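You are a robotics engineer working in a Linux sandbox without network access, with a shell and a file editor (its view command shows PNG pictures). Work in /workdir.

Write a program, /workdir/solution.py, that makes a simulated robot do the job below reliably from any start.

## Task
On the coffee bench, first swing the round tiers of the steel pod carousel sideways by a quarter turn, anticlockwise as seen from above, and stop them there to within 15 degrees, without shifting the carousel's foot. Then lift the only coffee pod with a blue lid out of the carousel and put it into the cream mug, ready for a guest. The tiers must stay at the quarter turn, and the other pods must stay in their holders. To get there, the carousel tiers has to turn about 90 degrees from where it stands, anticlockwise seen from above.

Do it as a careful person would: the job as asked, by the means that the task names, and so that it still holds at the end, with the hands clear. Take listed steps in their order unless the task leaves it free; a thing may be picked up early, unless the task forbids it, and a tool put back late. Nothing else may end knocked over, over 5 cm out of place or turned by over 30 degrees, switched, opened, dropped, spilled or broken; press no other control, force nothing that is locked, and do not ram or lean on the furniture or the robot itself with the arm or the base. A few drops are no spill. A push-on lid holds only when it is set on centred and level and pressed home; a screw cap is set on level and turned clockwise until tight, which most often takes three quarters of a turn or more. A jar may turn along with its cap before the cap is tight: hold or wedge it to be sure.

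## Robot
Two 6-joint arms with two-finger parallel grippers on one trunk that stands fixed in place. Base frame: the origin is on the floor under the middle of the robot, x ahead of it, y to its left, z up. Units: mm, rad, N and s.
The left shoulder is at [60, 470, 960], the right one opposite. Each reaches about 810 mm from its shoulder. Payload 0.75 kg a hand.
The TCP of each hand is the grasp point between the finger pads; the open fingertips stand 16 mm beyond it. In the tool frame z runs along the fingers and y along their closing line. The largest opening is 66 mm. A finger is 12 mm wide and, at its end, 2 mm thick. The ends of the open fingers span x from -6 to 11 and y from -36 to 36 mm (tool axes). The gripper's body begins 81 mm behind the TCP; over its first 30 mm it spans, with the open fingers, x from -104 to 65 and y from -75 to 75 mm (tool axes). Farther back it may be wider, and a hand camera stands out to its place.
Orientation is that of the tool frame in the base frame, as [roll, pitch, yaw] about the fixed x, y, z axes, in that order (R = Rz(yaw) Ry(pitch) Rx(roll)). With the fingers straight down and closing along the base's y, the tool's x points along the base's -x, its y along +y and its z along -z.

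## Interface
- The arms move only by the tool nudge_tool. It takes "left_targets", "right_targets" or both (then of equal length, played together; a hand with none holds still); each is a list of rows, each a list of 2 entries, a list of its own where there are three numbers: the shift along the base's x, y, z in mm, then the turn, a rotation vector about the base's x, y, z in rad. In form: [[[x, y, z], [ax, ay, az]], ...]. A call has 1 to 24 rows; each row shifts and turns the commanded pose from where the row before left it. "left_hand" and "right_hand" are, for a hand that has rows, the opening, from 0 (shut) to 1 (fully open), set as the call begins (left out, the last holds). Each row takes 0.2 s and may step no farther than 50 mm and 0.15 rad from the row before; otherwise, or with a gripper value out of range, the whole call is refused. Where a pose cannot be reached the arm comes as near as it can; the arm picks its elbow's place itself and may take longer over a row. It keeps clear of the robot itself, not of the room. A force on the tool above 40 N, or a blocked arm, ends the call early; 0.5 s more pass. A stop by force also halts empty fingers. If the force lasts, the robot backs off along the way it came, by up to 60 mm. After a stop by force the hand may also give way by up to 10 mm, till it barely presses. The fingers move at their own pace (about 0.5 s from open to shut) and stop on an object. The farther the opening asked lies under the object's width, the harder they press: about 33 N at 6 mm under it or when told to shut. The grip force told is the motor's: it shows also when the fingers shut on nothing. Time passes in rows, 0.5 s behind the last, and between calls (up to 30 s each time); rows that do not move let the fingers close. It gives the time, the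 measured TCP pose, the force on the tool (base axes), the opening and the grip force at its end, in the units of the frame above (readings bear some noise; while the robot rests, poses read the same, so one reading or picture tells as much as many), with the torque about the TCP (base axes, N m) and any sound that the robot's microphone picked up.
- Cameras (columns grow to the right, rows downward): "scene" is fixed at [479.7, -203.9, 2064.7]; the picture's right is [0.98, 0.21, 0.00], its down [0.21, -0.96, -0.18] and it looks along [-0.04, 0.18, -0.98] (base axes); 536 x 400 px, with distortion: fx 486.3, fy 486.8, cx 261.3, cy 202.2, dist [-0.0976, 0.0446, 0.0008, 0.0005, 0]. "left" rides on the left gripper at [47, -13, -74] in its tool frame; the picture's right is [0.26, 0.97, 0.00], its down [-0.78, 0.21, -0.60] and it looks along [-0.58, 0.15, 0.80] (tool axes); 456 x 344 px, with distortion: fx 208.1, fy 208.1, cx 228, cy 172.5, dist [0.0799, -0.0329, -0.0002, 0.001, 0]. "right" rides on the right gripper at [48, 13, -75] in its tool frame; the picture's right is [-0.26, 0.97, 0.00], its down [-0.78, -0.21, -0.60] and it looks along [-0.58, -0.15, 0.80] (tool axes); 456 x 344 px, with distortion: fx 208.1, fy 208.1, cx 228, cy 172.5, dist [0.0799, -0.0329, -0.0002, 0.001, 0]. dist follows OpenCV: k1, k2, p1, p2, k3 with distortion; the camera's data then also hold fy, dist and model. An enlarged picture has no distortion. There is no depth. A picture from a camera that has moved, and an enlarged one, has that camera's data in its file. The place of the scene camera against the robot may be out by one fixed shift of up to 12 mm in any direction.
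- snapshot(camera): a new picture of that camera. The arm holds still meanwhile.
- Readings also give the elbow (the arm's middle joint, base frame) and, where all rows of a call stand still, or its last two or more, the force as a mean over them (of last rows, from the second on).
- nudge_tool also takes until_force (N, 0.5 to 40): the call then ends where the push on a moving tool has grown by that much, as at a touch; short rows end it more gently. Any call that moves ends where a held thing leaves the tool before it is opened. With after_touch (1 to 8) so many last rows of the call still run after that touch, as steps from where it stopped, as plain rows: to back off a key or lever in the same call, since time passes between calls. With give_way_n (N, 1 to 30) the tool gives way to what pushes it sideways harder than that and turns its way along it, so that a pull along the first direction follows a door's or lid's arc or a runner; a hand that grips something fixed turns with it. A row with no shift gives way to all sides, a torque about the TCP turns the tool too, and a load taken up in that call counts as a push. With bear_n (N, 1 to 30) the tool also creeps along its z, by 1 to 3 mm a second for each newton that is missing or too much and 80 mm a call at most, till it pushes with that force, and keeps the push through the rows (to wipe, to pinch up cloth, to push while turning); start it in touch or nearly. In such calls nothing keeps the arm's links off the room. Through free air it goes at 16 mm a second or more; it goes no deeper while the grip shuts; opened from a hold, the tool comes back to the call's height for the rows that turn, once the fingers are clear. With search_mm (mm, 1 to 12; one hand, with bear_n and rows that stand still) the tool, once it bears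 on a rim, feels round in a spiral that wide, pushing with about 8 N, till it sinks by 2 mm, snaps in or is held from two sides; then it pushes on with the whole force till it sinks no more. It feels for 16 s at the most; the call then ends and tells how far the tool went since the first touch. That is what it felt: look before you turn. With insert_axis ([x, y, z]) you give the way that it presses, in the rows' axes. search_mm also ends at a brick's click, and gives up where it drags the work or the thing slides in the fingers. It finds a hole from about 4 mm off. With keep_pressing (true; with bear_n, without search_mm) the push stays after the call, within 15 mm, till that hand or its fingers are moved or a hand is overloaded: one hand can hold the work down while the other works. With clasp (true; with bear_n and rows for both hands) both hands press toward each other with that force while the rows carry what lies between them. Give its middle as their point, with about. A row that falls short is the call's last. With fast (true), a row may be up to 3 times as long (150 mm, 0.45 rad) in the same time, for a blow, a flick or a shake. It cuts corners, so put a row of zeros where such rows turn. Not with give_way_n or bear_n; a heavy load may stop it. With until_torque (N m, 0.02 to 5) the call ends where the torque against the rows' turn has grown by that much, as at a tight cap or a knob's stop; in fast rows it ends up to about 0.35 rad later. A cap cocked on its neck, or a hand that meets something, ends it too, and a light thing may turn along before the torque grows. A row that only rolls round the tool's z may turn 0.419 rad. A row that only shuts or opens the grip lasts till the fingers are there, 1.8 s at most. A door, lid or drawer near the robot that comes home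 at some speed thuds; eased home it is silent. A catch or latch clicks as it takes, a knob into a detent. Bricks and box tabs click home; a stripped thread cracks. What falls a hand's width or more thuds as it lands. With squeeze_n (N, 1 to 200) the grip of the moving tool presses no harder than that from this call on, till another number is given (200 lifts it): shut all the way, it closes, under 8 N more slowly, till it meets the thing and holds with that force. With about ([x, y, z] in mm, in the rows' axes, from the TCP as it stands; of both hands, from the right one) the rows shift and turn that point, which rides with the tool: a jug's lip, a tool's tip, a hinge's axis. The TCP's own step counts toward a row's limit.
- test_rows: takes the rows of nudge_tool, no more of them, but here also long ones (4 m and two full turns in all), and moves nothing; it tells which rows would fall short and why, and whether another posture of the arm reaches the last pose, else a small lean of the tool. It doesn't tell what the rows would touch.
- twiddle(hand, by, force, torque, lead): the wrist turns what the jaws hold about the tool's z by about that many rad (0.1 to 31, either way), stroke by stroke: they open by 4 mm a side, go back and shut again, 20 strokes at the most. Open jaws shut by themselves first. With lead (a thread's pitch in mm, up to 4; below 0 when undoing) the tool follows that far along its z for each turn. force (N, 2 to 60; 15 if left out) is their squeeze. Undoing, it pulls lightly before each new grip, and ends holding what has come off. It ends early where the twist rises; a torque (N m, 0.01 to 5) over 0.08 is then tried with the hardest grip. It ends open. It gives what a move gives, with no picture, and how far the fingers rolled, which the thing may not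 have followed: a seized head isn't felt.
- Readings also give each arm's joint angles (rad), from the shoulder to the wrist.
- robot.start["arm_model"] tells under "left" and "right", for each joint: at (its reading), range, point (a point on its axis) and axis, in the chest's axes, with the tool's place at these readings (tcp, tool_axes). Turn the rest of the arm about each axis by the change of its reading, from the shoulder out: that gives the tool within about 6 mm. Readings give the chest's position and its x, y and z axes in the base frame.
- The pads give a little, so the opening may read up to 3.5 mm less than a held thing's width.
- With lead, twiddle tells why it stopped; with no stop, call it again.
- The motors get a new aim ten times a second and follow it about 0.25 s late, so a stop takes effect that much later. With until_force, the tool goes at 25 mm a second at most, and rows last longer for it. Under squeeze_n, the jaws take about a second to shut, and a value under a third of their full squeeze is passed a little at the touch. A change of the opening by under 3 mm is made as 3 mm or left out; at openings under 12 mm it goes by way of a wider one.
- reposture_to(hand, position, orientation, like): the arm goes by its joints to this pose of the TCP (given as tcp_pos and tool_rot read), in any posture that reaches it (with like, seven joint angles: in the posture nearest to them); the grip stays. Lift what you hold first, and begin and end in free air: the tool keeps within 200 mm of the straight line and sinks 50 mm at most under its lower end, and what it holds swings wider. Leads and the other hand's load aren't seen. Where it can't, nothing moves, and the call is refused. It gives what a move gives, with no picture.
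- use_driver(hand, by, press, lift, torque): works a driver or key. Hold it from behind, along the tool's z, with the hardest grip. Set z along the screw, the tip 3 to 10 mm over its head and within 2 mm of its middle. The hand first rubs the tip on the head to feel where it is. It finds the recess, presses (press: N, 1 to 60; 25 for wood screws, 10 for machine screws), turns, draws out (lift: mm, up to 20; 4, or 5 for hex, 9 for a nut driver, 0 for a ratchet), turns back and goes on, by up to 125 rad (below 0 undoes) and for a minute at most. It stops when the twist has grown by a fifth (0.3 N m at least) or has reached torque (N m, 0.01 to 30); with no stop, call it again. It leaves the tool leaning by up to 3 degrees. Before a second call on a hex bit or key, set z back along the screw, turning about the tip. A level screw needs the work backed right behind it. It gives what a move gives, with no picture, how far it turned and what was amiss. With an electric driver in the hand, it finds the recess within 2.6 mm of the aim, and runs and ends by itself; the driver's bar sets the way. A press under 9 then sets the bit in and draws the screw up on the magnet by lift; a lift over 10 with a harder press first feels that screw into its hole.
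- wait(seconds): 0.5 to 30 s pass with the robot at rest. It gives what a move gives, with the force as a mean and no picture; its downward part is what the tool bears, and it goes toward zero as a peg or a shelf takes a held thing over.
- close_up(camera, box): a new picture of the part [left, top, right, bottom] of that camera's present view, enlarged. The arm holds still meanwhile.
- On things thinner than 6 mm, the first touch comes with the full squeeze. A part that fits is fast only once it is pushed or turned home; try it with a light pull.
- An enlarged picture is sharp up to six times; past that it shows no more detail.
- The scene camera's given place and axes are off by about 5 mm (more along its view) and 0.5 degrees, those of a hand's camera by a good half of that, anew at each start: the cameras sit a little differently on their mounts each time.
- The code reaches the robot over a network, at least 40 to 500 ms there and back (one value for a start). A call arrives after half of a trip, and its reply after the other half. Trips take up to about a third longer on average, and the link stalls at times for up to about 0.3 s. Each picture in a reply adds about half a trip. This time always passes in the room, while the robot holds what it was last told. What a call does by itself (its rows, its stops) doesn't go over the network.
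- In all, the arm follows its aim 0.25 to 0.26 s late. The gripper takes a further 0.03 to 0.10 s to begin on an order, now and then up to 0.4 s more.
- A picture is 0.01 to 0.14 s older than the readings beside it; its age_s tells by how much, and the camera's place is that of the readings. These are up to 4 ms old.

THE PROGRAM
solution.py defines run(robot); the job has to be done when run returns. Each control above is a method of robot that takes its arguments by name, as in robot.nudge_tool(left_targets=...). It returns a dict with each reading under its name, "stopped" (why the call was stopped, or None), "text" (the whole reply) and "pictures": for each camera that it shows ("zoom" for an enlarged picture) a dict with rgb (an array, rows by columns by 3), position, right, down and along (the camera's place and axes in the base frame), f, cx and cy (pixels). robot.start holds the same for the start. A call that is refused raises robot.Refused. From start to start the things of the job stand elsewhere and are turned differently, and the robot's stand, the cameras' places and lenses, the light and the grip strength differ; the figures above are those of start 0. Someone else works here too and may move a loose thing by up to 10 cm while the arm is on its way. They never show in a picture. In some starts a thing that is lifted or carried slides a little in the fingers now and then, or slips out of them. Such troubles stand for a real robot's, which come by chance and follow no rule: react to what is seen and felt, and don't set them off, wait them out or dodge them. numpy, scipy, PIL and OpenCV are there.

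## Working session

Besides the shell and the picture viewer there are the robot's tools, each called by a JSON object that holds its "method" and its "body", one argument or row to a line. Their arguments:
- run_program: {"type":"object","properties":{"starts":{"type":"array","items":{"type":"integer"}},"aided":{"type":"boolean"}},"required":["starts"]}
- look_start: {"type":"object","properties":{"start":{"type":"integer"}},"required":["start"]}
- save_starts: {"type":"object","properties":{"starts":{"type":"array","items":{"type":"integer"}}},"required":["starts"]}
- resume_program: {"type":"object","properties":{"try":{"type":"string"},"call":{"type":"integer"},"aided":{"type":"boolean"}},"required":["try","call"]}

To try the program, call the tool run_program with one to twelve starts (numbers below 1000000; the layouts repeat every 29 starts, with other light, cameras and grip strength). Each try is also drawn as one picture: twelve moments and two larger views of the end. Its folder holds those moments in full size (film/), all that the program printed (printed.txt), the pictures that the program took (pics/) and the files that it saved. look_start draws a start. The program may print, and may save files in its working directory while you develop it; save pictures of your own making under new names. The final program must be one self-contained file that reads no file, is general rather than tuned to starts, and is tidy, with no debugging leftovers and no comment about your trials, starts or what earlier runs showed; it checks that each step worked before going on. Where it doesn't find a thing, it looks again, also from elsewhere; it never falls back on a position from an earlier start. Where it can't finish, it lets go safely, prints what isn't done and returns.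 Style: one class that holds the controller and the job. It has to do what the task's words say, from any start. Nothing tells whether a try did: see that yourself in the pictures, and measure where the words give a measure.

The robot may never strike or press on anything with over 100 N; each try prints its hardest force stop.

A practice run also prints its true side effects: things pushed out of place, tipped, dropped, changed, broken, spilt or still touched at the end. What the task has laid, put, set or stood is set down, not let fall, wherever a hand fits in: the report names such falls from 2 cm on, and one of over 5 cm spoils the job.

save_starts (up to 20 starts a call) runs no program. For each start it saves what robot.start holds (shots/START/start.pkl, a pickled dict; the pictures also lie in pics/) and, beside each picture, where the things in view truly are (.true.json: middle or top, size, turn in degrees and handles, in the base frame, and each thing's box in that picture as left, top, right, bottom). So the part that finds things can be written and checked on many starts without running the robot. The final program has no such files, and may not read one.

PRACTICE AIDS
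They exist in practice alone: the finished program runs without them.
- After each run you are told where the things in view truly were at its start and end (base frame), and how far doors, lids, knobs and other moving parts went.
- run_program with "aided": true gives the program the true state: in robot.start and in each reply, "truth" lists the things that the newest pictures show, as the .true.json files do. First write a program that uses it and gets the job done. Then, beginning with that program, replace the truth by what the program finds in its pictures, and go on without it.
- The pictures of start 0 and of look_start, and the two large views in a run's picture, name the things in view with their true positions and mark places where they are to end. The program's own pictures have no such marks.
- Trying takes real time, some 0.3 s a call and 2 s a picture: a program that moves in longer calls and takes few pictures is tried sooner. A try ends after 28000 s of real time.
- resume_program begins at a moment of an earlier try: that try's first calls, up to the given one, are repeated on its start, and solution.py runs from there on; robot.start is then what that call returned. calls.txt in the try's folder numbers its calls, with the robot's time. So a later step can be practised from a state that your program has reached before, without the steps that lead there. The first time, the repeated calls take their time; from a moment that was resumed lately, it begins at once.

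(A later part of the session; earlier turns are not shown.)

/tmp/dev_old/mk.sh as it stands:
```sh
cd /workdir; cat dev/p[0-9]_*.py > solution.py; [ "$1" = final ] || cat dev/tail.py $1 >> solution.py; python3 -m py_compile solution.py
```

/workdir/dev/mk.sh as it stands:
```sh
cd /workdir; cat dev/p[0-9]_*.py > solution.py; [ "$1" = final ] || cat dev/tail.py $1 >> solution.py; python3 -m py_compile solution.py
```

```bash
cd /workdir && sh dev/mk.sh final && wc solution.py && cat solution.py | sed -n 1,420p
```

```text
  911  5364 46032 solution.py
"""Turn the pod carousel by a quarter turn, then put the blue-lidded pod into the mug.

Lengths are in mm and angles in degrees, except joint angles and rotation vectors (rad).
Things are placed as the scene camera has them. Each hand's camera then tells the offset and
the lean by which that arm's readings differ from this.
"""
import cv2
import numpy as np
from scipy.optimize import least_squares
from scipy.spatial.transform import Rotation

UP = np.array([0.0, 0.0, 1.0])
FLAT = np.eye(3)[:2]

# The things.
BENCH_Z = 930.0
TIER_Z = BENCH_Z + 157.0
TIER_RADIUS = 78.8
RAIL_HEIGHT = 20.0
RAIL_RADIUS = 82.4
POD_HEIGHT = 44.0
FLANGE_RADIUS = 24.7
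BODY_RADII = (21.8, 17.3)
LABEL_RADIUS = 18.5
RIM_Z = BENCH_Z + 95.0
RIM_RADIUS = 37.9
RIM_ROUNDING = 1.7

# The job.
QUARTER_TURN = 90.0
STAND_RADIUS = 52.0
POD_SQUEEZE = 10.0
RELEASE_HEIGHT = 20.0

# The robot; points of the hand are in the tool frame.
SIDE = {"left": 1, "right": -1}
ARM_JOINTS = [0, 1, 3]
REACH = 592.0
FULL_OPENING = 66.0
FINGERTIP = np.array([0.0, 0.0, 16.0])
FINGER_EDGE = np.array([13.2, -17.2, -12.0])
PINCH = np.array([0.0, 0.0, 1.0])
WRIST = np.array([0.0, 0.0, -200.0])
OPEN_FINGERS = np.array([[0, side * y, z] for side in (-1, 1)
                         for y, z in ((35, 16), (33, 0), (44, 0), (35, -22), (52, -18), (12, -45))], float)
SHUT_FINGERS = np.array([[0, side * y, z] for side in (-1, 1)
                         for y, z in ((3, 16), (10, 1), (18, -14), (23, -27), (27, -40), (42, -60))], float)
HAND_CORNERS = np.array([[x, side * y, z] for side in (-1, 1)
                         for x, y, z in ((0, 60, -40), (0, 75, -81), (0, 75, -111), (65, 30, -70))], float)


class PodJob:
    """The controller and the job."""

    class Trouble(Exception):
        """A step did not work out."""

    def __init__(self, robot):
        self.robot = robot
        self.reading = robot.start
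        self.chest = np.array(robot.start["chest position"], float)
        self.models = robot.start["arm_model"]
        self.lead = {arm: np.zeros(3) for arm in SIDE}
        self.lean = {arm: Rotation.identity() for arm in SIDE}
        self.offset = {arm: np.zeros(3) for arm in SIDE}
        self.mount = {}
        self.arm = "left"
        self.aim = self.pose()
        self.holding = False
        self.hub = None
        self.rim = None

    # ------------------------------------------------------------------ arm control

    def read(self, name):
        return np.array(self.reading[f"{self.arm}_{name}"], float)

    def pose(self):
        """Place and attitude of the tool, the attitude corrected by what its camera showed."""
        return self.read("tcp_pos"), self.lean[self.arm] * Rotation.from_euler("xyz", self.read("tool_rot"))

    @staticmethod
    def attitude(heading, tilt):
        """Fingers raised from straight down by tilt, toward heading; they close along a level line."""
        return Rotation.from_euler("yz", [180 - tilt, heading], degrees=True)

    def shoulder(self, arm):
        return self.chest + self.models[arm]["point"][1]

    def stretch(self, arm, place, attitude):
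        """Distance from the shoulder to the wrist."""
        return np.linalg.norm(place + (self.lean[arm].inv() * attitude).apply(WRIST) - self.shoulder(arm))

    def forearm(self, joints):
        """Place of the wrist, turn of the forearm and the wrist's Jacobian at these arm joint angles."""
        model = self.models[self.arm]
        axes = self.unit(np.array(model["axis"])[ARM_JOINTS])
        points = np.array(model["point"])[ARM_JOINTS] + self.chest
        swings = Rotation.from_rotvec(axes * (joints - np.array(model["at"])[ARM_JOINTS])[:, None]).as_matrix()
        turn, shift = np.eye(3), np.zeros(3)
        for i, swing in enumerate(swings):
            moved = turn @ (points[i] - swing @ points[i])
            axes[i], points[i] = turn @ axes[i], turn @ points[i] + shift
            turn, shift = turn @ swing, shift + moved
        wrist = turn @ (self.chest + model["tcp"] + WRIST @ model["tool_axes"]) + shift
        return wrist, Rotation.from_matrix(turn), np.cross(axes, wrist - points).T

    def arm_joints(self, place, attitude):
        """Shoulder and elbow angles for this pose of the tool."""
        if self.stretch(self.arm, place, attitude) > REACH + 10:
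            raise self.Trouble(f"the {self.arm} arm cannot reach {np.round(place)}")
        goal = place + (self.lean[self.arm].inv() * attitude).apply(WRIST)
        joints = self.read("joint angles")[ARM_JOINTS]
        for _ in range(30):
            wrist, _, jacobian = self.forearm(joints)
            if np.linalg.norm(goal - wrist) < 0.01:
                break
            step = np.linalg.solve(jacobian.T @ jacobian + 25 * np.eye(3), jacobian.T @ (goal - wrist))
            joints += np.clip(step, -0.25, 0.25)
            joints[2] = max(joints[2], 0.15)
        return joints

    def command(self, place, attitude, joints, lead):
        """The pose to ask for so that each arm joint is aimed ahead by its lead."""
        (wrist, turn, _), (led_wrist, led_turn, _) = self.forearm(joints), self.forearm(joints + lead)
        swing = led_turn * turn.inv()
        return led_wrist + swing.apply(place - wrist), swing * self.lean[self.arm].inv() * attitude

    def send(self, rows, **options):
        """Play the rows. Tells whether all of them ran."""
        for first in range(0, len(rows), 24):
            self.reading = self.robot.nudge_tool(**{f"{self.arm}_targets": rows[first:first + 24]}, **options)
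            if self.holding and self.read("grip_width") < 30:
                self.holding = False
                raise self.Trouble("the pod slipped out of the fingers")
            if self.reading["stopped"] or "out of reach" in self.reading["text"]:
                self.aim = self.pose()
                return False
        return True

    def follow(self, poses):
        """Go through the poses, one a row. Joints are aimed ahead by the play that their friction causes."""
        anchor = self.arm_joints(*self.aim)
        lead = self.lead[self.arm]
        before = self.command(*self.aim, anchor, lead)
        rows = []
        for place, attitude in poses:
            joints = self.arm_joints(place, attitude)
            play = np.array([0.0015, 2.9e-5 * np.hypot(*(place - self.shoulder(self.arm))[:2]), 0.006])
            moving = np.abs(joints - anchor) > 0.002
            lead = np.where(moving, np.sign(joints - anchor) * play, lead)
            anchor = np.where(moving, joints, anchor)
            after = self.command(place, attitude, joints, lead)
            shift, swing = after[0] - before[0], (after[1] * before[1].inv()).as_rotvec()
            parts = 1 + int(max(np.linalg.norm(shift) / 49, np.linalg.norm(swing) / 0.14))
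            rows += [[(shift / parts).tolist(), (swing / parts).tolist()]] * parts
            before = after
        self.lead[self.arm], self.aim = lead, poses[-1]
        return self.send(rows)

    def glide(self, place, attitude, speed):
        """Move the aim along a straight line; speed in mm/s."""
        start, turned = self.aim
        swing = (attitude * turned.inv()).as_rotvec()
        length = max(np.linalg.norm(place - start), 250 * np.linalg.norm(swing))
        count = max(1, int(np.ceil(length / (0.2 * speed))))
        return self.follow([(start + (place - start) * t, Rotation.from_rotvec(swing * t) * turned)
                            for t in np.arange(1, count + 1) / count])

    def move(self, place, attitude=None, speed=100.0, within=8.0):
        """Move through free air, and correct until the readings agree."""
        attitude = self.aim[1] if attitude is None else attitude
        stops = 0
        for _ in range(4):
            self.aim = self.pose()
            stops += not self.glide(place, attitude, speed)
            miss = np.linalg.norm(self.pose()[0] - place)
            if miss <= within or stops == 2:
                break
            speed = np.clip(miss, 15, 50)
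        if miss > within + 8:
            raise self.Trouble(f"the {self.arm} hand did not get to {np.round(place)}")

    def set_opening(self, width, **options):
        self.send([[[0, 0, 0], [0, 0, 0]]], **{f"{self.arm}_hand": width / FULL_OPENING}, **options)

    def grip(self):
        self.set_opening(0, squeeze_n=POD_SQUEEZE)
        self.reading = self.robot.wait(seconds=0.5)
        self.holding = 30 < self.read("grip_width") < 56
        if not self.holding:
            raise self.Trouble("the fingers missed the pod")

    def release(self):
        self.holding = False
        self.set_opening(57)

    # ------------------------------------------------------------------ picture geometry

    @staticmethod
    def lens(cam):
        matrix = np.array([[cam["f"], 0, cam["cx"]], [0, cam.get("fy", cam["f"]), cam["cy"]], [0, 0, 1.0]])
        axes = np.array([cam["right"], cam["down"], cam["along"]], float)
        return matrix, np.array(cam.get("dist", np.zeros(5)), float), axes

    def project(self, cam, points):
        matrix, (k1, k2, p1, p2, k3), axes = self.lens(cam)
        local = (np.asarray(points, float) - cam["position"]) @ axes.T
        depth = np.maximum(local[..., 2], 1.0)
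        x, y = local[..., 0] / depth, local[..., 1] / depth
        r2 = np.minimum(x * x + y * y, 2.5)
        gain = 1 + r2 * (k1 + r2 * (k2 + r2 * k3))
        u = x * gain + 2 * p1 * x * y + p2 * (r2 + 2 * x * x)
        v = y * gain + p1 * (r2 + 2 * y * y) + 2 * p2 * x * y
        return np.stack([u * matrix[0, 0] + matrix[0, 2], v * matrix[1, 1] + matrix[1, 2]], -1)

    def rays(self, cam, pixels):
        matrix, dist, axes = self.lens(cam)
        flat = cv2.undistortPoints(np.asarray(pixels, float).reshape(-1, 1, 2), matrix, dist)[:, 0]
        return np.c_[flat, np.ones(len(flat))] @ axes

    def on_plane(self, cam, pixels, z):
        rays = self.rays(cam, pixels)
        return cam["position"] + rays * ((z - cam["position"][2]) / rays[:, 2:])

    @staticmethod
    def sample(image, pixels):
        """Image values at a 2D array of pixels; NaN outside the picture."""
        return cv2.remap(image, pixels.astype(np.float32), None, cv2.INTER_LINEAR,
                         borderMode=cv2.BORDER_CONSTANT, borderValue=[np.nan] * 4)

    @staticmethod
    def level(angle):
        """Level unit vectors at these angles from the base's x."""
        angle = np.radians(angle)
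        return np.stack([np.cos(angle), np.sin(angle), np.zeros_like(angle)], -1)

    @staticmethod
    def bearing(vector):
        return np.degrees(np.arctan2(vector[1], vector[0]))

    @staticmethod
    def wrap(angle):
        return (angle + 180) % 360 - 180

    @staticmethod
    def apart(one, other):
        """Level distance."""
        return np.linalg.norm((one - other)[..., :2], axis=-1)

    @staticmethod
    def unit(vector):
        return vector / np.maximum(np.linalg.norm(vector, axis=-1, keepdims=True), 1e-9)

    def ring(self, radius, z, brighter, count=48):
        """Outline of a level circle: per sample its place, tangent and brighter side (0: either)."""
        angles = np.arange(count) * 360.0 / count
        out = self.level(angles)
        return np.stack([radius * out + z * UP, self.level(angles + 90), brighter * out], 1)

    def line(self, start, end, brighter, count=16):
        start, end = np.array(start, float), np.array(end, float)
        return np.array([[start + (end - start) * t, self.unit(end - start), brighter]
                         for t in (np.arange(count) + 0.5) / count])

    def flanks(self, eye, radius):
        """The directions from an upright cylinder's axis to its two sides, seen from eye."""
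        half = np.degrees(np.arccos(min(radius / np.hypot(*eye[:2]), 1)))
        return self.level(self.bearing(eye) + np.array([-half, half]))

    def edge_scores(self, cam, outline, places, blur, contrast):
        """How well the outline runs along the picture's edges, up to 1, at each of the places."""
        image = cv2.GaussianBlur(cam["rgb"].astype(np.float32), (0, 0), blur)
        slopes = [2.5 * blur * slope for slope in np.gradient(image, axis=(1, 0))]
        scores = []
        for some in np.array_split(places, len(places) // 2000 + 1):
            points = some[:, None] + outline[:, 0]
            pixels = self.project(cam, points)
            along = self.unit(self.project(cam, points + 0.1 * outline[:, 1]) - pixels)
            across = along[..., ::-1] * [1, -1]
            side = np.sign(((self.project(cam, points + 0.1 * outline[:, 2]) - pixels) * across).sum(2))
            du, dv = (self.sample(slope, pixels) for slope in slopes)
            step, stray = (du * way[..., :1] + dv * way[..., 1:] for way in (across, along))
            size, stray = (np.sqrt((change ** 2).mean(2)) for change in (step, stray))
            fit = np.where(side != 0, side * step.mean(2), size - stray) / (size + 2 * stray + contrast)
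            scores.append(np.nan_to_num(fit).mean(1))
        return np.concatenate(scores)

    def sight_axes(self, cam, place, depth=1.0):
        """Two directions across the line of sight to the place, and one along it that is scaled by depth."""
        view = self.unit(place - cam["position"])
        side = self.unit(np.cross(view, cam["down"]))
        return np.array([side, np.cross(view, side), depth * view])

    def match(self, cam, outline, place, span, step, axes=FLAT, contrast=20.0, slack=0.0):
        """Shift an outline, coarse to fine, onto the picture's edges, within slack. Gives its place and score."""
        scale = cam["f"] / ((place - cam["position"]) @ cam["along"])
        best = place[None]
        while True:
            ticks = np.meshgrid(*[np.arange(-span, span + step / 2, step)] * len(axes))
            places = (best[:, None] + np.stack(ticks, -1).reshape(-1, len(axes)) @ axes).reshape(-1, 3)
            places = np.unique(places.round(3), axis=0)
            scores = self.edge_scores(cam, outline, places, max(scale * max(step / 2, slack), 1.0), contrast)
            best = places[np.argsort(-scores)[:20]]
            if step < 0.3:
                return best[0], scores.max()
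            span, step = step, step / 2
    # ------------------------------------------------------------------ cameras

    def look(self, name="scene"):
        return {**self.robot.snapshot(camera=name)["pictures"][name], "name": name}

    def enlarge(self, cam, place, radius):
        """A close-up that holds a ball of this radius round the place."""
        size = np.array(cam["rgb"].shape[1::-1], float)
        reach = radius * cam["f"] / ((place - cam["position"]) @ cam["along"])
        half = size / 2 * np.clip(2 * reach / size[1], 1 / 6, 0.95)
        middle = np.clip(self.project(cam, place), half, size - half)
        box = [int(round(edge)) for edge in np.r_[middle - half, middle + half]]
        near = self.robot.close_up(camera=cam["name"], box=box)["pictures"]["zoom"]
        return {**near, **{key: cam[key] for key in ("name", "position", "right", "down", "along")}}

    @staticmethod
    def moved_camera(cam, shift, turn):
        moved = {key: turn.apply(cam[key]) for key in ("position", "right", "down", "along")}
        return {**cam, **moved, "position": moved["position"] + shift}

    def calibrate_mount(self):
        """The hand camera in the tool frame, placed by where it sees the open fingers."""
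        back = Rotation.from_euler("xyz", self.read("tool_rot")).inv()
        cam = self.moved_camera(self.look(self.arm), -back.apply(self.read("tcp_pos")), back)
        half = FULL_OPENING / 2
        outline = np.vstack([edge for s in (-1, 1) for edge in (
            self.line([8.2, s * (half + 2.9), 0], [13.6, s * (half + 18.2), -30], [1, 0, 0]),
            self.line([-1.5, s * half, 0], [-17.7, s * (half + 4.5), -45], [0, -s, 0]),
            self.line([8.2, s * half, 0], [-1.5, s * half, 0], [0, -s, 0], 8))])
        near = self.enlarge(cam, np.zeros(3), 45)
        tips, score = self.match(near, outline, FINGERTIP, 12, 2, self.sight_axes(near, FINGERTIP), contrast=60)
        return {**cam, "position": cam["position"] + FINGERTIP - tips} if score > 0.22 else cam

    def hand_camera(self):
        if self.arm not in self.mount:
            self.mount[self.arm] = self.calibrate_mount()
        return self.moved_camera(self.mount[self.arm], *self.pose())

    def hand_view(self):
        """A whole picture from the hand, for finding things by their known heights."""
        cam = self.hand_camera()
        return {**cam, "position": cam["position"] - self.offset[self.arm] * UP, "rgb": self.look(self.arm)["rgb"]}

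    # ------------------------------------------------------------------ finding things from above

    @staticmethod
    def blue_patches(cam, gap):
        """A picture's blueness, and the convex outlines of its blue patches with gaps (px) bridged."""
        rgb = cv2.GaussianBlur(cam["rgb"].astype(np.float32), (0, 0), 0.8)
        blue = rgb[..., 2] - rgb[..., 0]
        patches = []
        for saturation in (0.3, 0.42, 0.22):
            mask = (blue > saturation * np.maximum(rgb[..., 2], 100)).astype(np.uint8)
            mask = cv2.morphologyEx(mask, cv2.MORPH_CLOSE, np.ones((2 * int(gap / 2) + 1,) * 2))
            contours = cv2.findContours(mask, cv2.RETR_LIST, cv2.CHAIN_APPROX_NONE)[0]
            patches += [cv2.convexHull(contour) for contour in contours if cv2.contourArea(contour, True) < -12]
        return blue, patches

    def find_label(self, cam, z):
        """Middle of the round blue label if one lies level at this height, else None."""
        best, least = None, 0.45
        for patch in self.blue_patches(cam, 4 + 8 * cam["f"] / (cam["position"][2] - z))[1]:
            hull = self.on_plane(cam, patch, z)[:, :2].astype(np.float32)
            middle, radius = cv2.minEnclosingCircle(hull)
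            misfit = abs(radius / LABEL_RADIUS - 1) + 1 - cv2.contourArea(hull) / (np.pi * radius ** 2)
            if misfit < least - 0.05:
                best, least = np.r_[middle, z], misfit
        return best

    def label_print(self, cam, lid):
        """The label as from straight above, two pixels to the mm."""
        xs, ys = np.meshgrid(*[np.arange(-40, 41) / 2] * 2)
        pixels = self.project(cam, lid + np.stack([xs, ys, 0 * xs], -1))
        red = np.nan_to_num(self.sample(cam["rgb"][..., 0].astype(np.float32), pixels))
        return cv2.GaussianBlur(red, (0, 0), 1)

    @staticmethod
    def print_turn(before, after):
        """How far a label's print has turned between two views of it, and how alike they are then (up to 1)."""
        disc = cv2.circle(np.zeros((65, 65), np.float32), (32, 32), 32, 1, -1)
        options = []
        for angle in range(-85, 86):
            turned = cv2.warpAffine(before, cv2.getRotationMatrix2D((40, 40), -angle, 1), before.shape)[8:-8, 8:-8]
            options.append((cv2.matchTemplate(after, turned, cv2.TM_CCOEFF_NORMED, mask=disc).max(), angle))
        return max(options)[::-1]

    def find_carousel(self, cam):
        """Middles of the top tier and of the blue lid on it, and the lid's print; or None."""
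        lid = self.find_label(cam, TIER_Z + POD_HEIGHT)
        if lid is None:
            return None
        hub = self.match(cam, self.ring(TIER_RADIUS, RAIL_HEIGHT / 2, -1), lid - POD_HEIGHT * UP, 64, 8)[0]
        near = self.enlarge(cam, hub, 125)
        outline = np.vstack([self.ring(RAIL_RADIUS + wire, RAIL_HEIGHT, 0) for wire in (-1.3, 1.3)]
                            + [self.ring(TIER_RADIUS, 0, -1, 96)])
        hub, score = self.match(near, outline, hub, 12, 1)
        lid = self.find_label(near, lid[2])
        if lid is None or score < 0.2 or self.apart(hub, lid) > TIER_RADIUS:
            return None
        return hub, lid, self.label_print(near, lid)

    def mug_outline(self, eye, depth):
        """The mug's rim and its sides down to depth, seen from eye; all from the rim's middle."""
        middle, along, outward = self.ring(RIM_RADIUS, -RIM_ROUNDING, 1).transpose(1, 0, 2)
        out = RIM_ROUNDING * self.unit(np.cross(along, eye - middle))
        wall = RIM_RADIUS + RIM_ROUNDING
        edges = [np.stack([middle - out, along, out], 1),
                 np.stack([middle + out, along, 0 * out], 1)[outward @ eye < wall]]
        if np.hypot(*eye[:2]) > 0.2 * eye[2]:
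            edges += [self.line(side - 3 * UP, side - depth * UP, np.zeros(3))
                      for side in wall * self.flanks(eye, wall)]
        return np.vstack(edges)
```

```bash
cd /workdir && cat solution.py | sed -n 420,911p
```

```text
    def is_pale(self, cam, points):
        colour = np.nansum(self.sample(cam["rgb"].astype(np.float32), self.project(cam, points[None]))[0], axis=0)
        return colour.min() > 0.5 * colour.max()

    def find_mug(self, cam):
        """Middle of the cream mug's rim, or None."""
        xs, ys = np.meshgrid(np.arange(250, 800, 4.0), np.arange(-450, 450, 4.0))
        places = np.c_[xs.ravel(), ys.ravel(), np.full(xs.size, RIM_Z)]
        band = np.vstack([self.ring(RIM_RADIUS - 3, 0, 1, 24), self.ring(RIM_RADIUS + 2, 0, -1, 24)])
        scores = self.edge_scores(cam, band, places, 0.6, 20)
        for _ in range(3):
            place = places[scores.argmax()]
            near = self.enlarge(cam, place, 80)
            rim, score = self.match(near, self.mug_outline(cam["position"] - place, 80), place, 8, 1)
            if score > 0.33 and self.is_pale(near, rim + self.ring(RIM_RADIUS, 0, 0)[:, 0]):
                return rim
            scores[np.linalg.norm(places - place, axis=1) < 20] = -1
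        return None

    def find_pod(self, cam):
        """Middle of the pod's lid, be it on the top tier, on the bench or in the mug; or None."""
        lid = self.find_label(cam, TIER_Z + POD_HEIGHT)
        if lid is None or self.apart(lid, self.hub) > TIER_RADIUS:
            lid = self.find_label(cam, BENCH_Z + POD_HEIGHT)
        if lid is not None:
            return self.find_label(self.enlarge(cam, lid, 80), lid[2])
        near = self.enlarge(cam, self.rim, 80)
        for patch in self.blue_patches(near, 5)[1]:
            if self.apart(self.on_plane(near, patch, RIM_Z).mean(0), self.rim) < RIM_RADIUS:
                return self.rim - POD_HEIGHT * UP
        return None

    def check_unmoved(self, lid):
        seen = self.find_label(self.look(), lid[2])
        if seen is not None and 8 < self.apart(seen, lid) < 130:
            raise self.Trouble("the pod has been moved")

    def look_out(self, arm, tilt):
        """A picture of the bench from this arm's raised hand, levelled by the lid if that is in view."""
        self.use(arm)
        self.set_opening(FULL_OPENING)
        attitude = self.attitude(-30 * SIDE[arm], tilt)
        self.move(self.shoulder(arm) + [165, -270 * SIDE[arm], 478] - attitude.apply(WRIST), attitude, speed=150)
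        offset = self.offset[arm]
        lid = self.find_label(self.hand_view(), TIER_Z + POD_HEIGHT)
        if lid is not None and self.sight_lid(lid, 100):
            self.offset[arm][:2] = offset[:2]
        return self.hand_view()

    def views(self):
        """Pictures of the bench: from above, again with the hands out of the way, then from each hand."""
        yield self.look()
        if not self.holding:
            self.use(None)
            yield self.look()
            yield from (self.look_out(arm, tilt) for arm in SIDE for tilt in (42, 12))

    def seek(self, finder, what):
        for cam in self.views():
            found = finder(cam)
            if found is not None:
                return found
        raise self.Trouble(f"{what} is not to be seen")

    # ------------------------------------------------------------------ measuring things from the hand

    def learn(self, thing, seen, facing):
        """Set the arm's offset and lean by where its camera sees an upright thing, and which way up."""
        righting, at = Rotation.from_rotvec(np.cross(facing, UP)), self.pose()[0]
        self.lean[self.arm] = righting * self.lean[self.arm]
        self.offset[self.arm] = at + righting.apply(seen - at) - thing

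    def fit_label(self, cam, blue, patch):
        """Middle and facing direction of a round label that has this outline, and the misfit (px)."""
        inside = cv2.fillConvexPoly(np.zeros(blue.shape, np.uint8), patch, 1)
        around = cv2.dilate(inside, np.ones((7, 7)))
        edge = (np.percentile(blue[inside > 0], 70) + np.percentile(blue[around > inside], 20)) / 2
        hull = cv2.convexHull(cv2.findNonZero(around * (blue >= edge)))
        border = cv2.findContours(cv2.fillConvexPoly(0 * inside, hull, 1), cv2.RETR_EXTERNAL,
                                  cv2.CHAIN_APPROX_NONE)[0][0][:, 0]
        rays = [self.rays(cam, border + step) for step in ([0, 0], [0.1, 0], [0, 0.1])]

        def misfit(x):
            normal, to_middle = np.r_[x[3:], 1], x[:3] - cam["position"]
            radii = [np.linalg.norm(r * ((to_middle @ normal) / (r @ normal))[:, None] - to_middle, axis=1)
                     for r in rays]
            return 0.1 * (radii[0] - LABEL_RADIUS) / (np.hypot(radii[1] - radii[0], radii[2] - radii[0]) + 1e-9)

        first = cam["position"] + rays[0].mean(0) * LABEL_RADIUS * cam["f"] / cv2.minEnclosingCircle(patch)[1]
        fit = least_squares(misfit, np.r_[first, 0, 0], loss="soft_l1", x_scale=[1, 1, 1, 0.01, 0.01], max_nfev=60)
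        return fit.x[:3], self.unit(np.r_[fit.x[3:], 1]), np.abs(fit.fun).mean()

    def sight_lid(self, lid, span=50):
        """Measure the lid from the hand and learn the arm's offset and lean. Tells whether it was seen."""
        guess = lid + self.offset[self.arm]
        cam = self.enlarge(self.hand_camera(), guess, 60)
        scale = cam["f"] / np.linalg.norm(guess - cam["position"])
        blue, patches = self.blue_patches(cam, scale)
        for patch in patches:
            if not 0.6 < cv2.minEnclosingCircle(patch)[1] / (LABEL_RADIUS * scale) < 2:
                continue
            seen, facing, misfit = self.fit_label(cam, blue, patch)
            if misfit < 0.5 and facing[2] > 0.97 and np.linalg.norm(seen - guess) < span:
                self.learn(lid, seen, facing)
                return True
        return False

    def sight_mug(self, span, depth, sway, clarity):
        """Measure the mug's rim from the hand and learn the arm's offset and lean. Tells whether it was seen.

        The rim is sought within span across the line of sight and within depth along it, leaning by about sway.
        """
        seen, lean = self.rim + self.offset[self.arm], Rotation.identity()
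        cam = self.enlarge(self.hand_camera(), seen, 50 + span)
        axes = self.sight_axes(cam, seen, depth / span)
        for reach, step, tip in ((span, span / 8, sway), (2, 1, sway / 2), (1, 0.5, sway / 4)):
            options = []
            for angles in {(x * tip, y * tip) for x in (-1, 0, 1) for y in (-1, 0, 1)}:
                turn = Rotation.from_euler("xy", angles, degrees=True) * lean
                outline = self.mug_outline(turn.inv().apply(cam["position"] - seen), 40) @ turn.as_matrix().T
                options.append((*self.match(cam, outline, seen, reach, step, axes, contrast=10, slack=0.8), turn))
            seen, score, lean = max(options, key=lambda option: option[1])
        if score > clarity:
            self.learn(self.rim, seen, lean.apply(UP))
        return score > clarity

    def pod_outline(self, eye):
        """The pod's sides and the near edges of its flange and foot, seen from eye; all from the lid's middle."""
        top, foot = BODY_RADII
        edges = [self.line(top * side - 5 * UP, foot * side - POD_HEIGHT * UP, np.zeros(3), 24)
                 for side in self.flanks(eye, top)]
        for radius, z in ((FLANGE_RADIUS, 0), (FLANGE_RADIUS, -2), (foot, -POD_HEIGHT)):
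            ring = self.ring(radius, z, 0)
            edges.append(ring[ring[:, 0, :2] @ eye[:2] > radius ** 2])
        return np.vstack(edges)

    def sight_load(self):
        """The level shift of the held pod's lower part from the pinch point, should it have slid or swung."""
        place, attitude = self.pose()
        pinch = place + attitude.apply(PINCH)
        cam = self.enlarge(self.hand_camera(), pinch - POD_HEIGHT / 2 * UP, 55)
        shift, best = np.zeros(3), 0.25
        for pitch in np.radians(np.arange(-40, 41, 4)):
            swing = Rotation.from_rotvec(attitude.apply([0, pitch, 0])).as_matrix()
            outline = self.pod_outline((cam["position"] - pinch) @ swing) @ swing.T
            lid, score = self.match(cam, outline, pinch, 6, 2, np.eye(3), contrast=10, slack=0.5)
            if score > best:
                shift, best = lid - 0.7 * POD_HEIGHT * swing @ UP - pinch, score
        return shift * [1, 1, 0]

    # ------------------------------------------------------------------ planning

    def room(self, place, attitude):
        """Clearance of the hand from the bench, the mug, the carousel and the tall things that flank it."""
        corners = place + attitude.apply(HAND_CORNERS)
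        x, y, z = (corners - self.hub).T
        gaps = [corners[:, 2] - BENCH_Z + 12,
                np.maximum(np.hypot(x, y) - RAIL_RADIUS - 5, z - RAIL_HEIGHT - 15),
                self.apart(place + attitude.apply(OPEN_FINGERS), self.hub) - 3,
                np.maximum(-135 - x, 125 - y), np.maximum(-x, y + 90)]
        if place[2] < RIM_Z:
            gaps.append(np.maximum(self.apart(corners, self.rim) - 80, corners[:, 2] - RIM_Z - 15))
        return np.concatenate(gaps).min()

    @staticmethod
    def lift(lid):
        """How far a pod has to rise from here to clear both the carousel's rail and the mug."""
        return max(RAIL_HEIGHT + 18, RIM_Z + POD_HEIGHT + 15 - lid[2])

    def plan_grip(self, arm, lid, tilt):
        """The attitude that best holds the pod at this place and just above it, and its margin (mm)."""
        options = []
        for heading in np.arange(-75, 76, 3.0):
            attitude = self.attitude(heading, tilt)
            slack = REACH - self.stretch(arm, lid + self.offset[arm] + self.lift(lid) * UP, attitude)
            options.append((min(slack, self.room(lid, attitude) - 12, 25 + slack / 100), heading))
        margin, heading = max(options)
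        return self.attitude(heading, tilt), margin

    def plan_carry(self, *places):
        """The arm and tilt with which to hold the pod at each of these places, if any. Steep is better."""
        options = []
        for arm in SIDE:
            for tilt in range(50, 83, 4):
                margin = min(self.plan_grip(arm, place, tilt)[1] for place in places)
                if margin > 0:
                    options.append((min(margin, 20) - 0.4 * tilt - max(tilt - 70, 0), arm, tilt))
        return max(options)[1:] if options else (None, None)

    def plan_delivery(self, lid):
        """Arm and tilt for taking the pod, and whether it goes straight to the mug rather than by way of the bench."""
        mouth = self.rim + RELEASE_HEIGHT * UP
        arm, tilt = self.plan_carry(lid, mouth)
        if arm and (lid[2] < TIER_Z or tilt <= 70 and self.plan_grip(arm, mouth, tilt)[1] > 10):
            return arm, tilt, True
        return *self.plan_carry(lid), False

    def plan_resting_place(self):
        """The lid's place for a pod that stands on the bench, as handy for both arms as can be."""
        places = self.hub + 130 * self.level(np.arange(180, 221, 10.0)) + (BENCH_Z + POD_HEIGHT - TIER_Z) * UP
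        return max(places, key=lambda place: min(self.apart(place, self.rim) - 100,
                                                 *(self.plan_grip(arm, place, 54)[1] for arm in SIDE)))

    # ------------------------------------------------------------------ getting about

    def approach(self, thing, back, up, attitude, **options):
        """Bring the pinch point to this far before and above a thing."""
        ahead = self.level(self.bearing(attitude.apply(UP)))
        self.move(thing + self.offset[self.arm] - back * ahead + up * UP - attitude.apply(PINCH), attitude, **options)

    def inspect(self, what, thing, back, up, attitude, sight, *details):
        """Sight a thing from this far before and above it or, failing that, from farther off."""
        for farther, higher in ((0, 0), (12, 16), (30, 0)):
            self.approach(thing, back + farther, up + higher, attitude, within=6)
            if sight(*details):
                return
        raise self.Trouble(f"the hand camera does not make out {what}")

    def stand_back(self):
        """Wait in front of the bench, out of the scene camera's way."""
        side = SIDE[self.arm]
        place = self.hub + [-240, 30 * side - 10, 85]
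        if np.linalg.norm(self.pose()[0] - place) > 25:
            self.move(place, self.attitude(10 - 30 * side, 60), speed=150, within=15)

    def use(self, arm):
        """Work with this arm from now on, if any. An arm that is not used waits before its shoulder."""
        last = self.arm
        for self.arm in SIDE:
            rest = self.shoulder(self.arm) + [200, 0, 220]
            if self.arm != arm and abs(self.pose()[0][1] - rest[1]) > 80:
                self.move(rest, self.attitude(0, 20), speed=200, within=25)
        self.arm = arm or last
        self.aim = self.pose()

    def get_ready(self, arm):
        """Bring this arm before the bench with its hand open."""
        if arm is None:
            raise self.Trouble("neither hand can get at the pod")
        self.use(arm)
        self.set_opening(FULL_OPENING)
        self.stand_back()

    def attempt(self, step, *details):
        """Do a step, and back off if it goes wrong. Tells whether it worked."""
        known = dict(self.offset), dict(self.lean)
        try:
            step(*details)
        except self.Trouble as trouble:
            print(f"Backing off: {trouble}")
            if not self.holding:
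                self.offset, self.lean = known
            self.back_off()
            return False
        return True

    # ------------------------------------------------------------------ turning the tiers

    def survey(self, lid):
        """Sight the lid from a safe distance, along a line that the carousel's pole leaves free."""
        self.offset[self.arm] = np.zeros(3)
        attitudes = [self.attitude(12 - 28 * SIDE[self.arm], tilt) for tilt in range(58, 79, 4)]
        for side in (197, 207, 187, 222):
            place = lid + 230 * self.level(side) + 85 * self.level(12 - 28 * SIDE[self.arm]) + 62 * UP
            handy = [attitude for attitude in attitudes if self.stretch(self.arm, place, attitude) < REACH - 5]
            if handy and abs(self.wrap(side - self.bearing(self.hub - lid))) > 26:
                self.move(place, handy[0])
                if self.sight_lid(lid):
                    return True
        return False

    def stroke_pose(self, arm, angle, height):
        """Tool pose that holds one edge of the shut fingers this high over the top rail."""
        side = SIDE[arm]
        touch = self.hub + self.offset[arm] + RAIL_RADIUS * self.level(angle) + (RAIL_HEIGHT + height) * UP
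        attitude = self.attitude(10 - 30 * side, 70) * Rotation.from_euler("z", 20 * side, degrees=True)
        return touch - attitude.apply(FINGER_EDGE * [1, side, 1]), attitude

    def plan_stroke(self, lid, turn):
        """First angle and sweep of a stroke at the front that makes as much of the turn as the pod leaves room for."""
        free, end = 176, 224
        for angle in range(free, end - 11, 2):
            place, attitude = self.stroke_pose(self.arm, angle, 0)
            if self.apart(place + attitude.apply(SHUT_FINGERS), lid + self.offset[self.arm]).min() < 29:
                free = angle + 2
        sweep = np.sign(turn) * min(abs(turn), end - free)
        return end - max(sweep, 0), sweep

    def stroke(self, lid, first, sweep, height):
        """Brush along the top rail: lightly enough to take the tiers along, but not the foot."""
        self.set_opening(0, squeeze_n=200)
        self.stand_back()
        self.move(*self.stroke_pose(self.arm, first, 35))
        self.check_unmoved(lid)
        self.move(*self.stroke_pose(self.arm, first, height + 15), speed=30, within=4)
        self.aim = self.pose()
        self.glide(*self.stroke_pose(self.arm, first, height), speed=18)
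        angles = first + np.linspace(0, sweep, int(abs(sweep) / 2.2) + 2)[1:]
        self.follow([self.stroke_pose(self.arm, angle, height) for angle in angles])
        self.glide(self.aim[0] + 25 * UP, self.aim[1], speed=40)

    def on_tier(self, radius, angle):
        """The lid's place for a pod that stands on the top tier."""
        return self.hub + radius * self.level(angle) + POD_HEIGHT * UP

    def handy_sector(self, arm, radius):
        """The angles on the tier between which a hand gets at the pod and this arm's stroke still clears it."""
        places = {angle: self.on_tier(radius, angle - 4) for angle in range(123, 143, 4)}
        low = next((angle for angle, place in places.items() if self.plan_carry(place)[0]), 143)
        return low, 162 - 10 * SIDE[arm]

    def restand_pod(self, lid, angle):
        """Stand the pod at this angle on the top tier."""
        place = self.on_tier(STAND_RADIUS, angle)
        arm, tilt = self.plan_carry(lid, place)
        self.get_ready(arm)
        self.pick(lid, tilt)
        self.set_down(place, tilt)

    def turn_tiers(self):
        """Stroke the tiers round: more firmly when they fail to follow, more lightly when the foot gives.

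        The print on the pod's lid shows their turn, also after someone has shifted the pod. A pod that
        would end outside the handy sector is brought there and stood further round on the tier.
        """
        self.hub, lid, label = self.seek(self.find_carousel, "the carousel with the blue pod")
        self.rim = self.seek(self.find_mug, "the mug")
        arm = min(SIDE, key=lambda arm: self.stretch(arm, *self.stroke_pose(arm, 200, 25)))
        surveyed, to_go, height = None, QUARTER_TURN, -1.0
        for _ in range(40):
            angle = self.wrap(self.bearing(lid - self.hub) - 90) + 90
            low, high = self.handy_sector(arm, self.apart(lid, self.hub))
            if abs(to_go) < 5 and angle > low - 4:
                return
            wanted, sweep = np.clip(angle + to_go, low, high) - angle, 0.0
            if abs(wanted) < 4 or angle > high + 6:
                self.attempt(self.restand_pod, lid, np.clip(146 - to_go, *self.handy_sector(arm, STAND_RADIUS)))
                surveyed, height = None, -1.0
            elif surveyed is None or self.apart(surveyed, self.hub) > 8:
                self.get_ready(arm)
                surveyed = self.hub if self.survey(lid) else None
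            else:
                self.use(arm)
                first, sweep = self.plan_stroke(lid, wanted)
                sweep *= self.attempt(self.stroke, lid, first, sweep, height)
            self.stand_back()
            old_hub, old_lid, old_label = self.hub, lid, label
            self.hub, lid, label = self.seek(self.find_carousel, "the carousel with the blue pod")
            if sweep:
                turn, likeness = self.print_turn(old_label, label)
                if likeness < 0.6:
                    turn = self.wrap(self.bearing(lid - self.hub) - angle)
                to_go -= turn
                if self.apart(self.hub, old_hub) > 4:
                    height += 3
                elif turn / sweep < 0.5:
                    height -= 3
            elif self.apart(lid, old_lid) > 5:
                surveyed = None
            if height < -22:
                break
        raise self.Trouble(f"the tiers do not follow the finger, {to_go:.0f} degrees are left")

    # ------------------------------------------------------------------ moving the pod

    def gauge_mug(self, tilt):
        """The arm's offset over the mug, measured while no pod blocks the hand camera's view."""
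        attitude = self.plan_grip(self.arm, self.rim + RELEASE_HEIGHT * UP, tilt)[0]
        steeper = self.attitude(self.bearing(attitude.apply(UP)), min(tilt, 55))
        self.inspect("the mug", self.rim, 110, 65, steeper, self.sight_mug, 32, 32, 4, 0.38)
        self.inspect("the mug", self.rim, 25, 45, attitude, self.sight_mug, 14, 5, 0, 0.25)
        self.approach(self.rim, 70, 90, attitude)
        self.stand_back()
        return self.offset[self.arm]

    def pick(self, lid, tilt):
        """Pinch the pod by its flange and lift it clear, away from the ring on the carousel's pole."""
        attitude = self.plan_grip(self.arm, lid, tilt)[0]
        steeper = self.attitude(self.bearing(attitude.apply(UP)), min(tilt, 64))
        for back, up, turned, span in ((95, 58, steeper, 50), (35, max(38, tilt - 24), attitude, 18)):
            self.inspect("the pod", lid, back, up, turned, self.sight_lid, lid, span)
            self.check_unmoved(lid)
        self.approach(lid, 22, 16, attitude, speed=40, within=5)
        self.approach(lid, 0, 0, attitude, speed=20, within=2.5)
        self.grip()
        if self.apart(lid, self.hub) < STAND_RADIUS - 4:
            lid = self.on_tier(STAND_RADIUS - 2, self.bearing(lid - self.hub))
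            self.approach(lid, 0, 5, attitude, speed=25, within=4)
        self.approach(lid, 0, self.lift(lid), attitude, speed=40, within=6)
        self.approach(lid, 50, self.lift(lid), attitude, speed=60)

    def carry_to_front(self, tilt):
        """Take the pod to over the free strip of bench before the carousel."""
        heading = 0.5 * self.bearing(self.aim[1].apply(UP)) + 5 - 15 * SIDE[self.arm]
        self.approach(self.hub + 130 * self.level(195), 0, POD_HEIGHT + 36, self.attitude(heading, tilt))

    def set_down(self, place, tilt):
        """Stand the pod with its lid at this place."""
        attitude, height = self.plan_grip(self.arm, place, tilt)[0], self.lift(place)
        self.approach(place, 10, height, attitude)
        place = place - self.sight_load()
        self.approach(place, 0, 25, attitude, speed=60, within=5)
        self.glide(self.aim[0] - (25 + height / 10) * UP, attitude, speed=20)
        self.release()
        self.approach(place, 10, height, attitude, speed=50)

    def rest_on_bench(self, tilt):
        self.set_down(self.plan_resting_place(), min(tilt, 60))

    def lower_into_mug(self, attitude, sure):
        """Let go of the pod in the mug's mouth. Unless sure of its place, only where the hand camera sees it."""
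        place = self.rim - self.sight_load()
        self.approach(place, 0, POD_HEIGHT + 20, attitude, speed=70, within=5)
        self.approach(place, 0, POD_HEIGHT - 11, attitude, speed=25, within=5)
        if not self.sight_mug(8, 4, 0, 0.2) and not sure:
            self.approach(place, 0, POD_HEIGHT + 25, attitude, speed=40)
            return False
        self.approach(place, 0, RELEASE_HEIGHT, attitude, speed=20, within=3.5)
        self.release()
        self.approach(place, 5, 55, attitude, speed=40)
        self.approach(place, 70, 90, attitude)
        return True

    def deliver(self, tilt, offset):
        """Put the held pod into the mug, following the mug if it is moved. Tells whether it could."""
        for retry in range(3):
            self.offset[self.arm] = offset
            attitude, margin = self.plan_grip(self.arm, self.rim + RELEASE_HEIGHT * UP, tilt)
            if margin < 0:
                break
            self.approach(self.rim, 90, 100, attitude)
            rim = self.find_mug(self.look())
            if rim is None:
                self.stand_back()
                rim = self.find_mug(self.look())
            if rim is not None and self.apart(rim, self.rim) > 5:
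                self.rim = rim
            elif self.lower_into_mug(attitude, sure=retry > 0 and rim is not None):
                return True
        return False

    def move_pod(self, lid):
        """Take the pod to the mug or, if that is not handy, to the bench."""
        arm, tilt, direct = self.plan_delivery(lid)
        self.get_ready(arm)
        offset = self.gauge_mug(tilt) if direct else None
        self.pick(lid, tilt)
        self.carry_to_front(tilt)
        if not (direct and self.deliver(tilt, offset)):
            self.rest_on_bench(tilt)

    def serve_pod(self):
        """Move the pod on from wherever it stands, until it is seen in the mug."""
        for tries_left in range(7, -1, -1):
            self.rim = self.seek(self.find_mug, "the mug")
            lid = self.seek(self.find_pod, "the blue pod")
            if self.apart(lid, self.rim) < RIM_RADIUS:
                return
            if not tries_left:
                raise self.Trouble("every attempt failed")
            self.attempt(self.move_pod, lid)
            self.stand_back()

    def back_off(self):
        """Lift the hand out of whatever it was at, and stand a held pod on the bench."""
        if not self.holding and self.read("grip_width") > 30:
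            self.set_opening(FULL_OPENING)
        place, attitude = self.pose()
        place += 40 * UP
        excess = max(self.stretch(self.arm, place, attitude) - REACH + 10, 0)
        self.move(place - excess * self.unit(place - self.shoulder(self.arm)), attitude, speed=40)
        if self.holding:
            self.carry_to_front(60)
            self.rest_on_bench(60)

    def work(self):
        to_do = {"the quarter turn of the tiers": self.turn_tiers, "the blue pod into the mug": self.serve_pod}
        try:
            for name, step in list(to_do.items()):
                step()
                del to_do[name]
        except (self.Trouble, self.robot.Refused) as trouble:
            print(f"Not done: {' and '.join(to_do)} ({trouble})")
            try:
                self.back_off()
            except (self.Trouble, self.robot.Refused) as trouble:
                print(f"The hand is not clear ({trouble})")


def run(robot):
    PodJob(robot).work()
```

```bash
cd /workdir && ls runs | tail -14 && tail -c 300 dev/p2_geom.py | cat -A | tail -4 && head -3 dev/p3_see.py && cat dev/mk.sh && ls runs/022_start900169 runs/022_start900169/film
```

```text
021_start31
021_start34
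022_start107247
022_start223858
022_start306797
022_start477321
022_start482013
022_start494160
022_start63802
022_start690085
022_start715293
022_start732348
022_start893638
022_start900169
            best = places[np.argsort(-scores)[:20]]$
            if step < 0.3:$
                return best[0], scores.max()$
            span, step = step, step / 2$
    # ------------------------------------------------------------------ cameras

    def look(self, name="scene"):
cd /workdir; cat dev/p[0-9]_*.py > solution.py; [ "$1" = final ] || cat dev/tail.py $1 >> solution.py; python3 -m py_compile solution.py
runs/022_start900169:
001_look_scene.pkl
002_enlarge_scene.pkl
003_look_scene.pkl
004_enlarge_scene.pkl
008_look_left.pkl
009_enlarge_left.pkl
010_enlarge_left.pkl
012_look_scene.pkl
013_enlarge_scene.pkl
016_look_scene.pkl
022_look_scene.pkl
023_enlarge_scene.pkl
026_look_scene.pkl
032_look_scene.pkl
033_enlarge_scene.pkl
036_look_scene.pkl
042_look_scene.pkl
043_enlarge_scene.pkl
044_look_scene.pkl
045_enlarge_scene.pkl
046_look_scene.pkl
047_enlarge_scene.pkl
050_enlarge_left.pkl
053_enlarge_left.pkl
057_enlarge_left.pkl
058_look_scene.pkl
060_enlarge_left.pkl
061_look_scene.pkl
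074_look_scene.pkl
075_enlarge_scene.pkl
076_enlarge_left.pkl
080_enlarge_left.pkl
086_look_scene.pkl
087_enlarge_scene.pkl
088_look_scene.pkl
089_enlarge_scene.pkl
calls.txt
film
film.png
log.txt
pics
printed.txt
solution.py

runs/022_start900169/film:
00_0s.png
01_8s.png
02_14s.png
03_30s.png
04_41s.png
05_56s.png
06_57s.png
07_76s.png
08_83s.png
09_96s.png
10_108s.png
11_114s.png
```

View /workdir/runs/022_start900169/film.png

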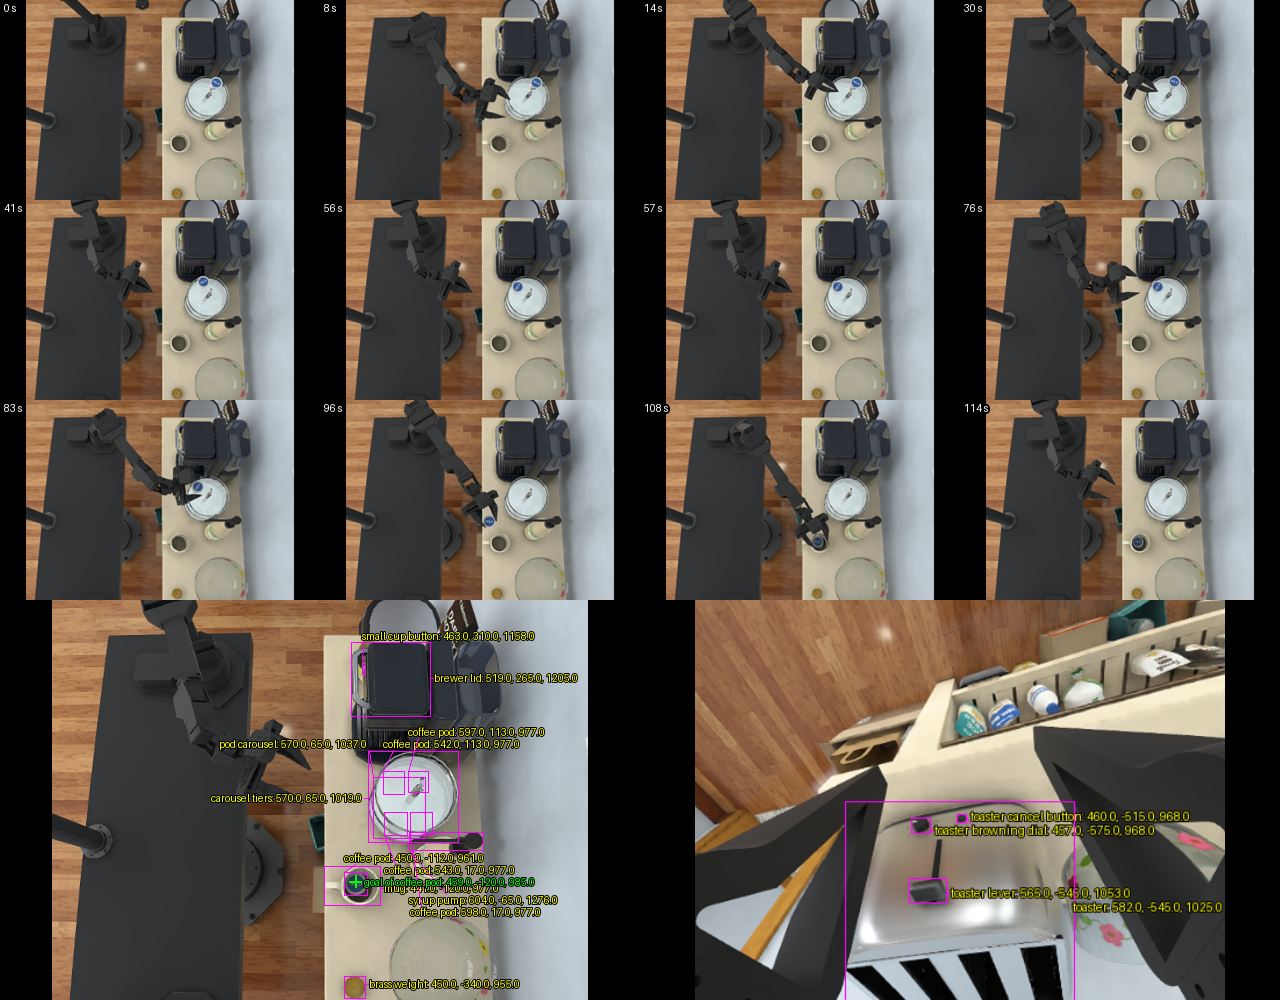

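```bash
cd /workdir && ls runs/022_start900169/pics | tail -5; printf '\n' >> dev/p2_geom.py; sh dev/mk.sh; grep -n -B2 -- '--- cameras' solution.py
```

```text
098_zoom.png
099_scene.json
099_scene.png
100_zoom.json
100_zoom.png
307-            span, step = step, step / 2
308-
309:    # ------------------------------------------------------------------ cameras
```

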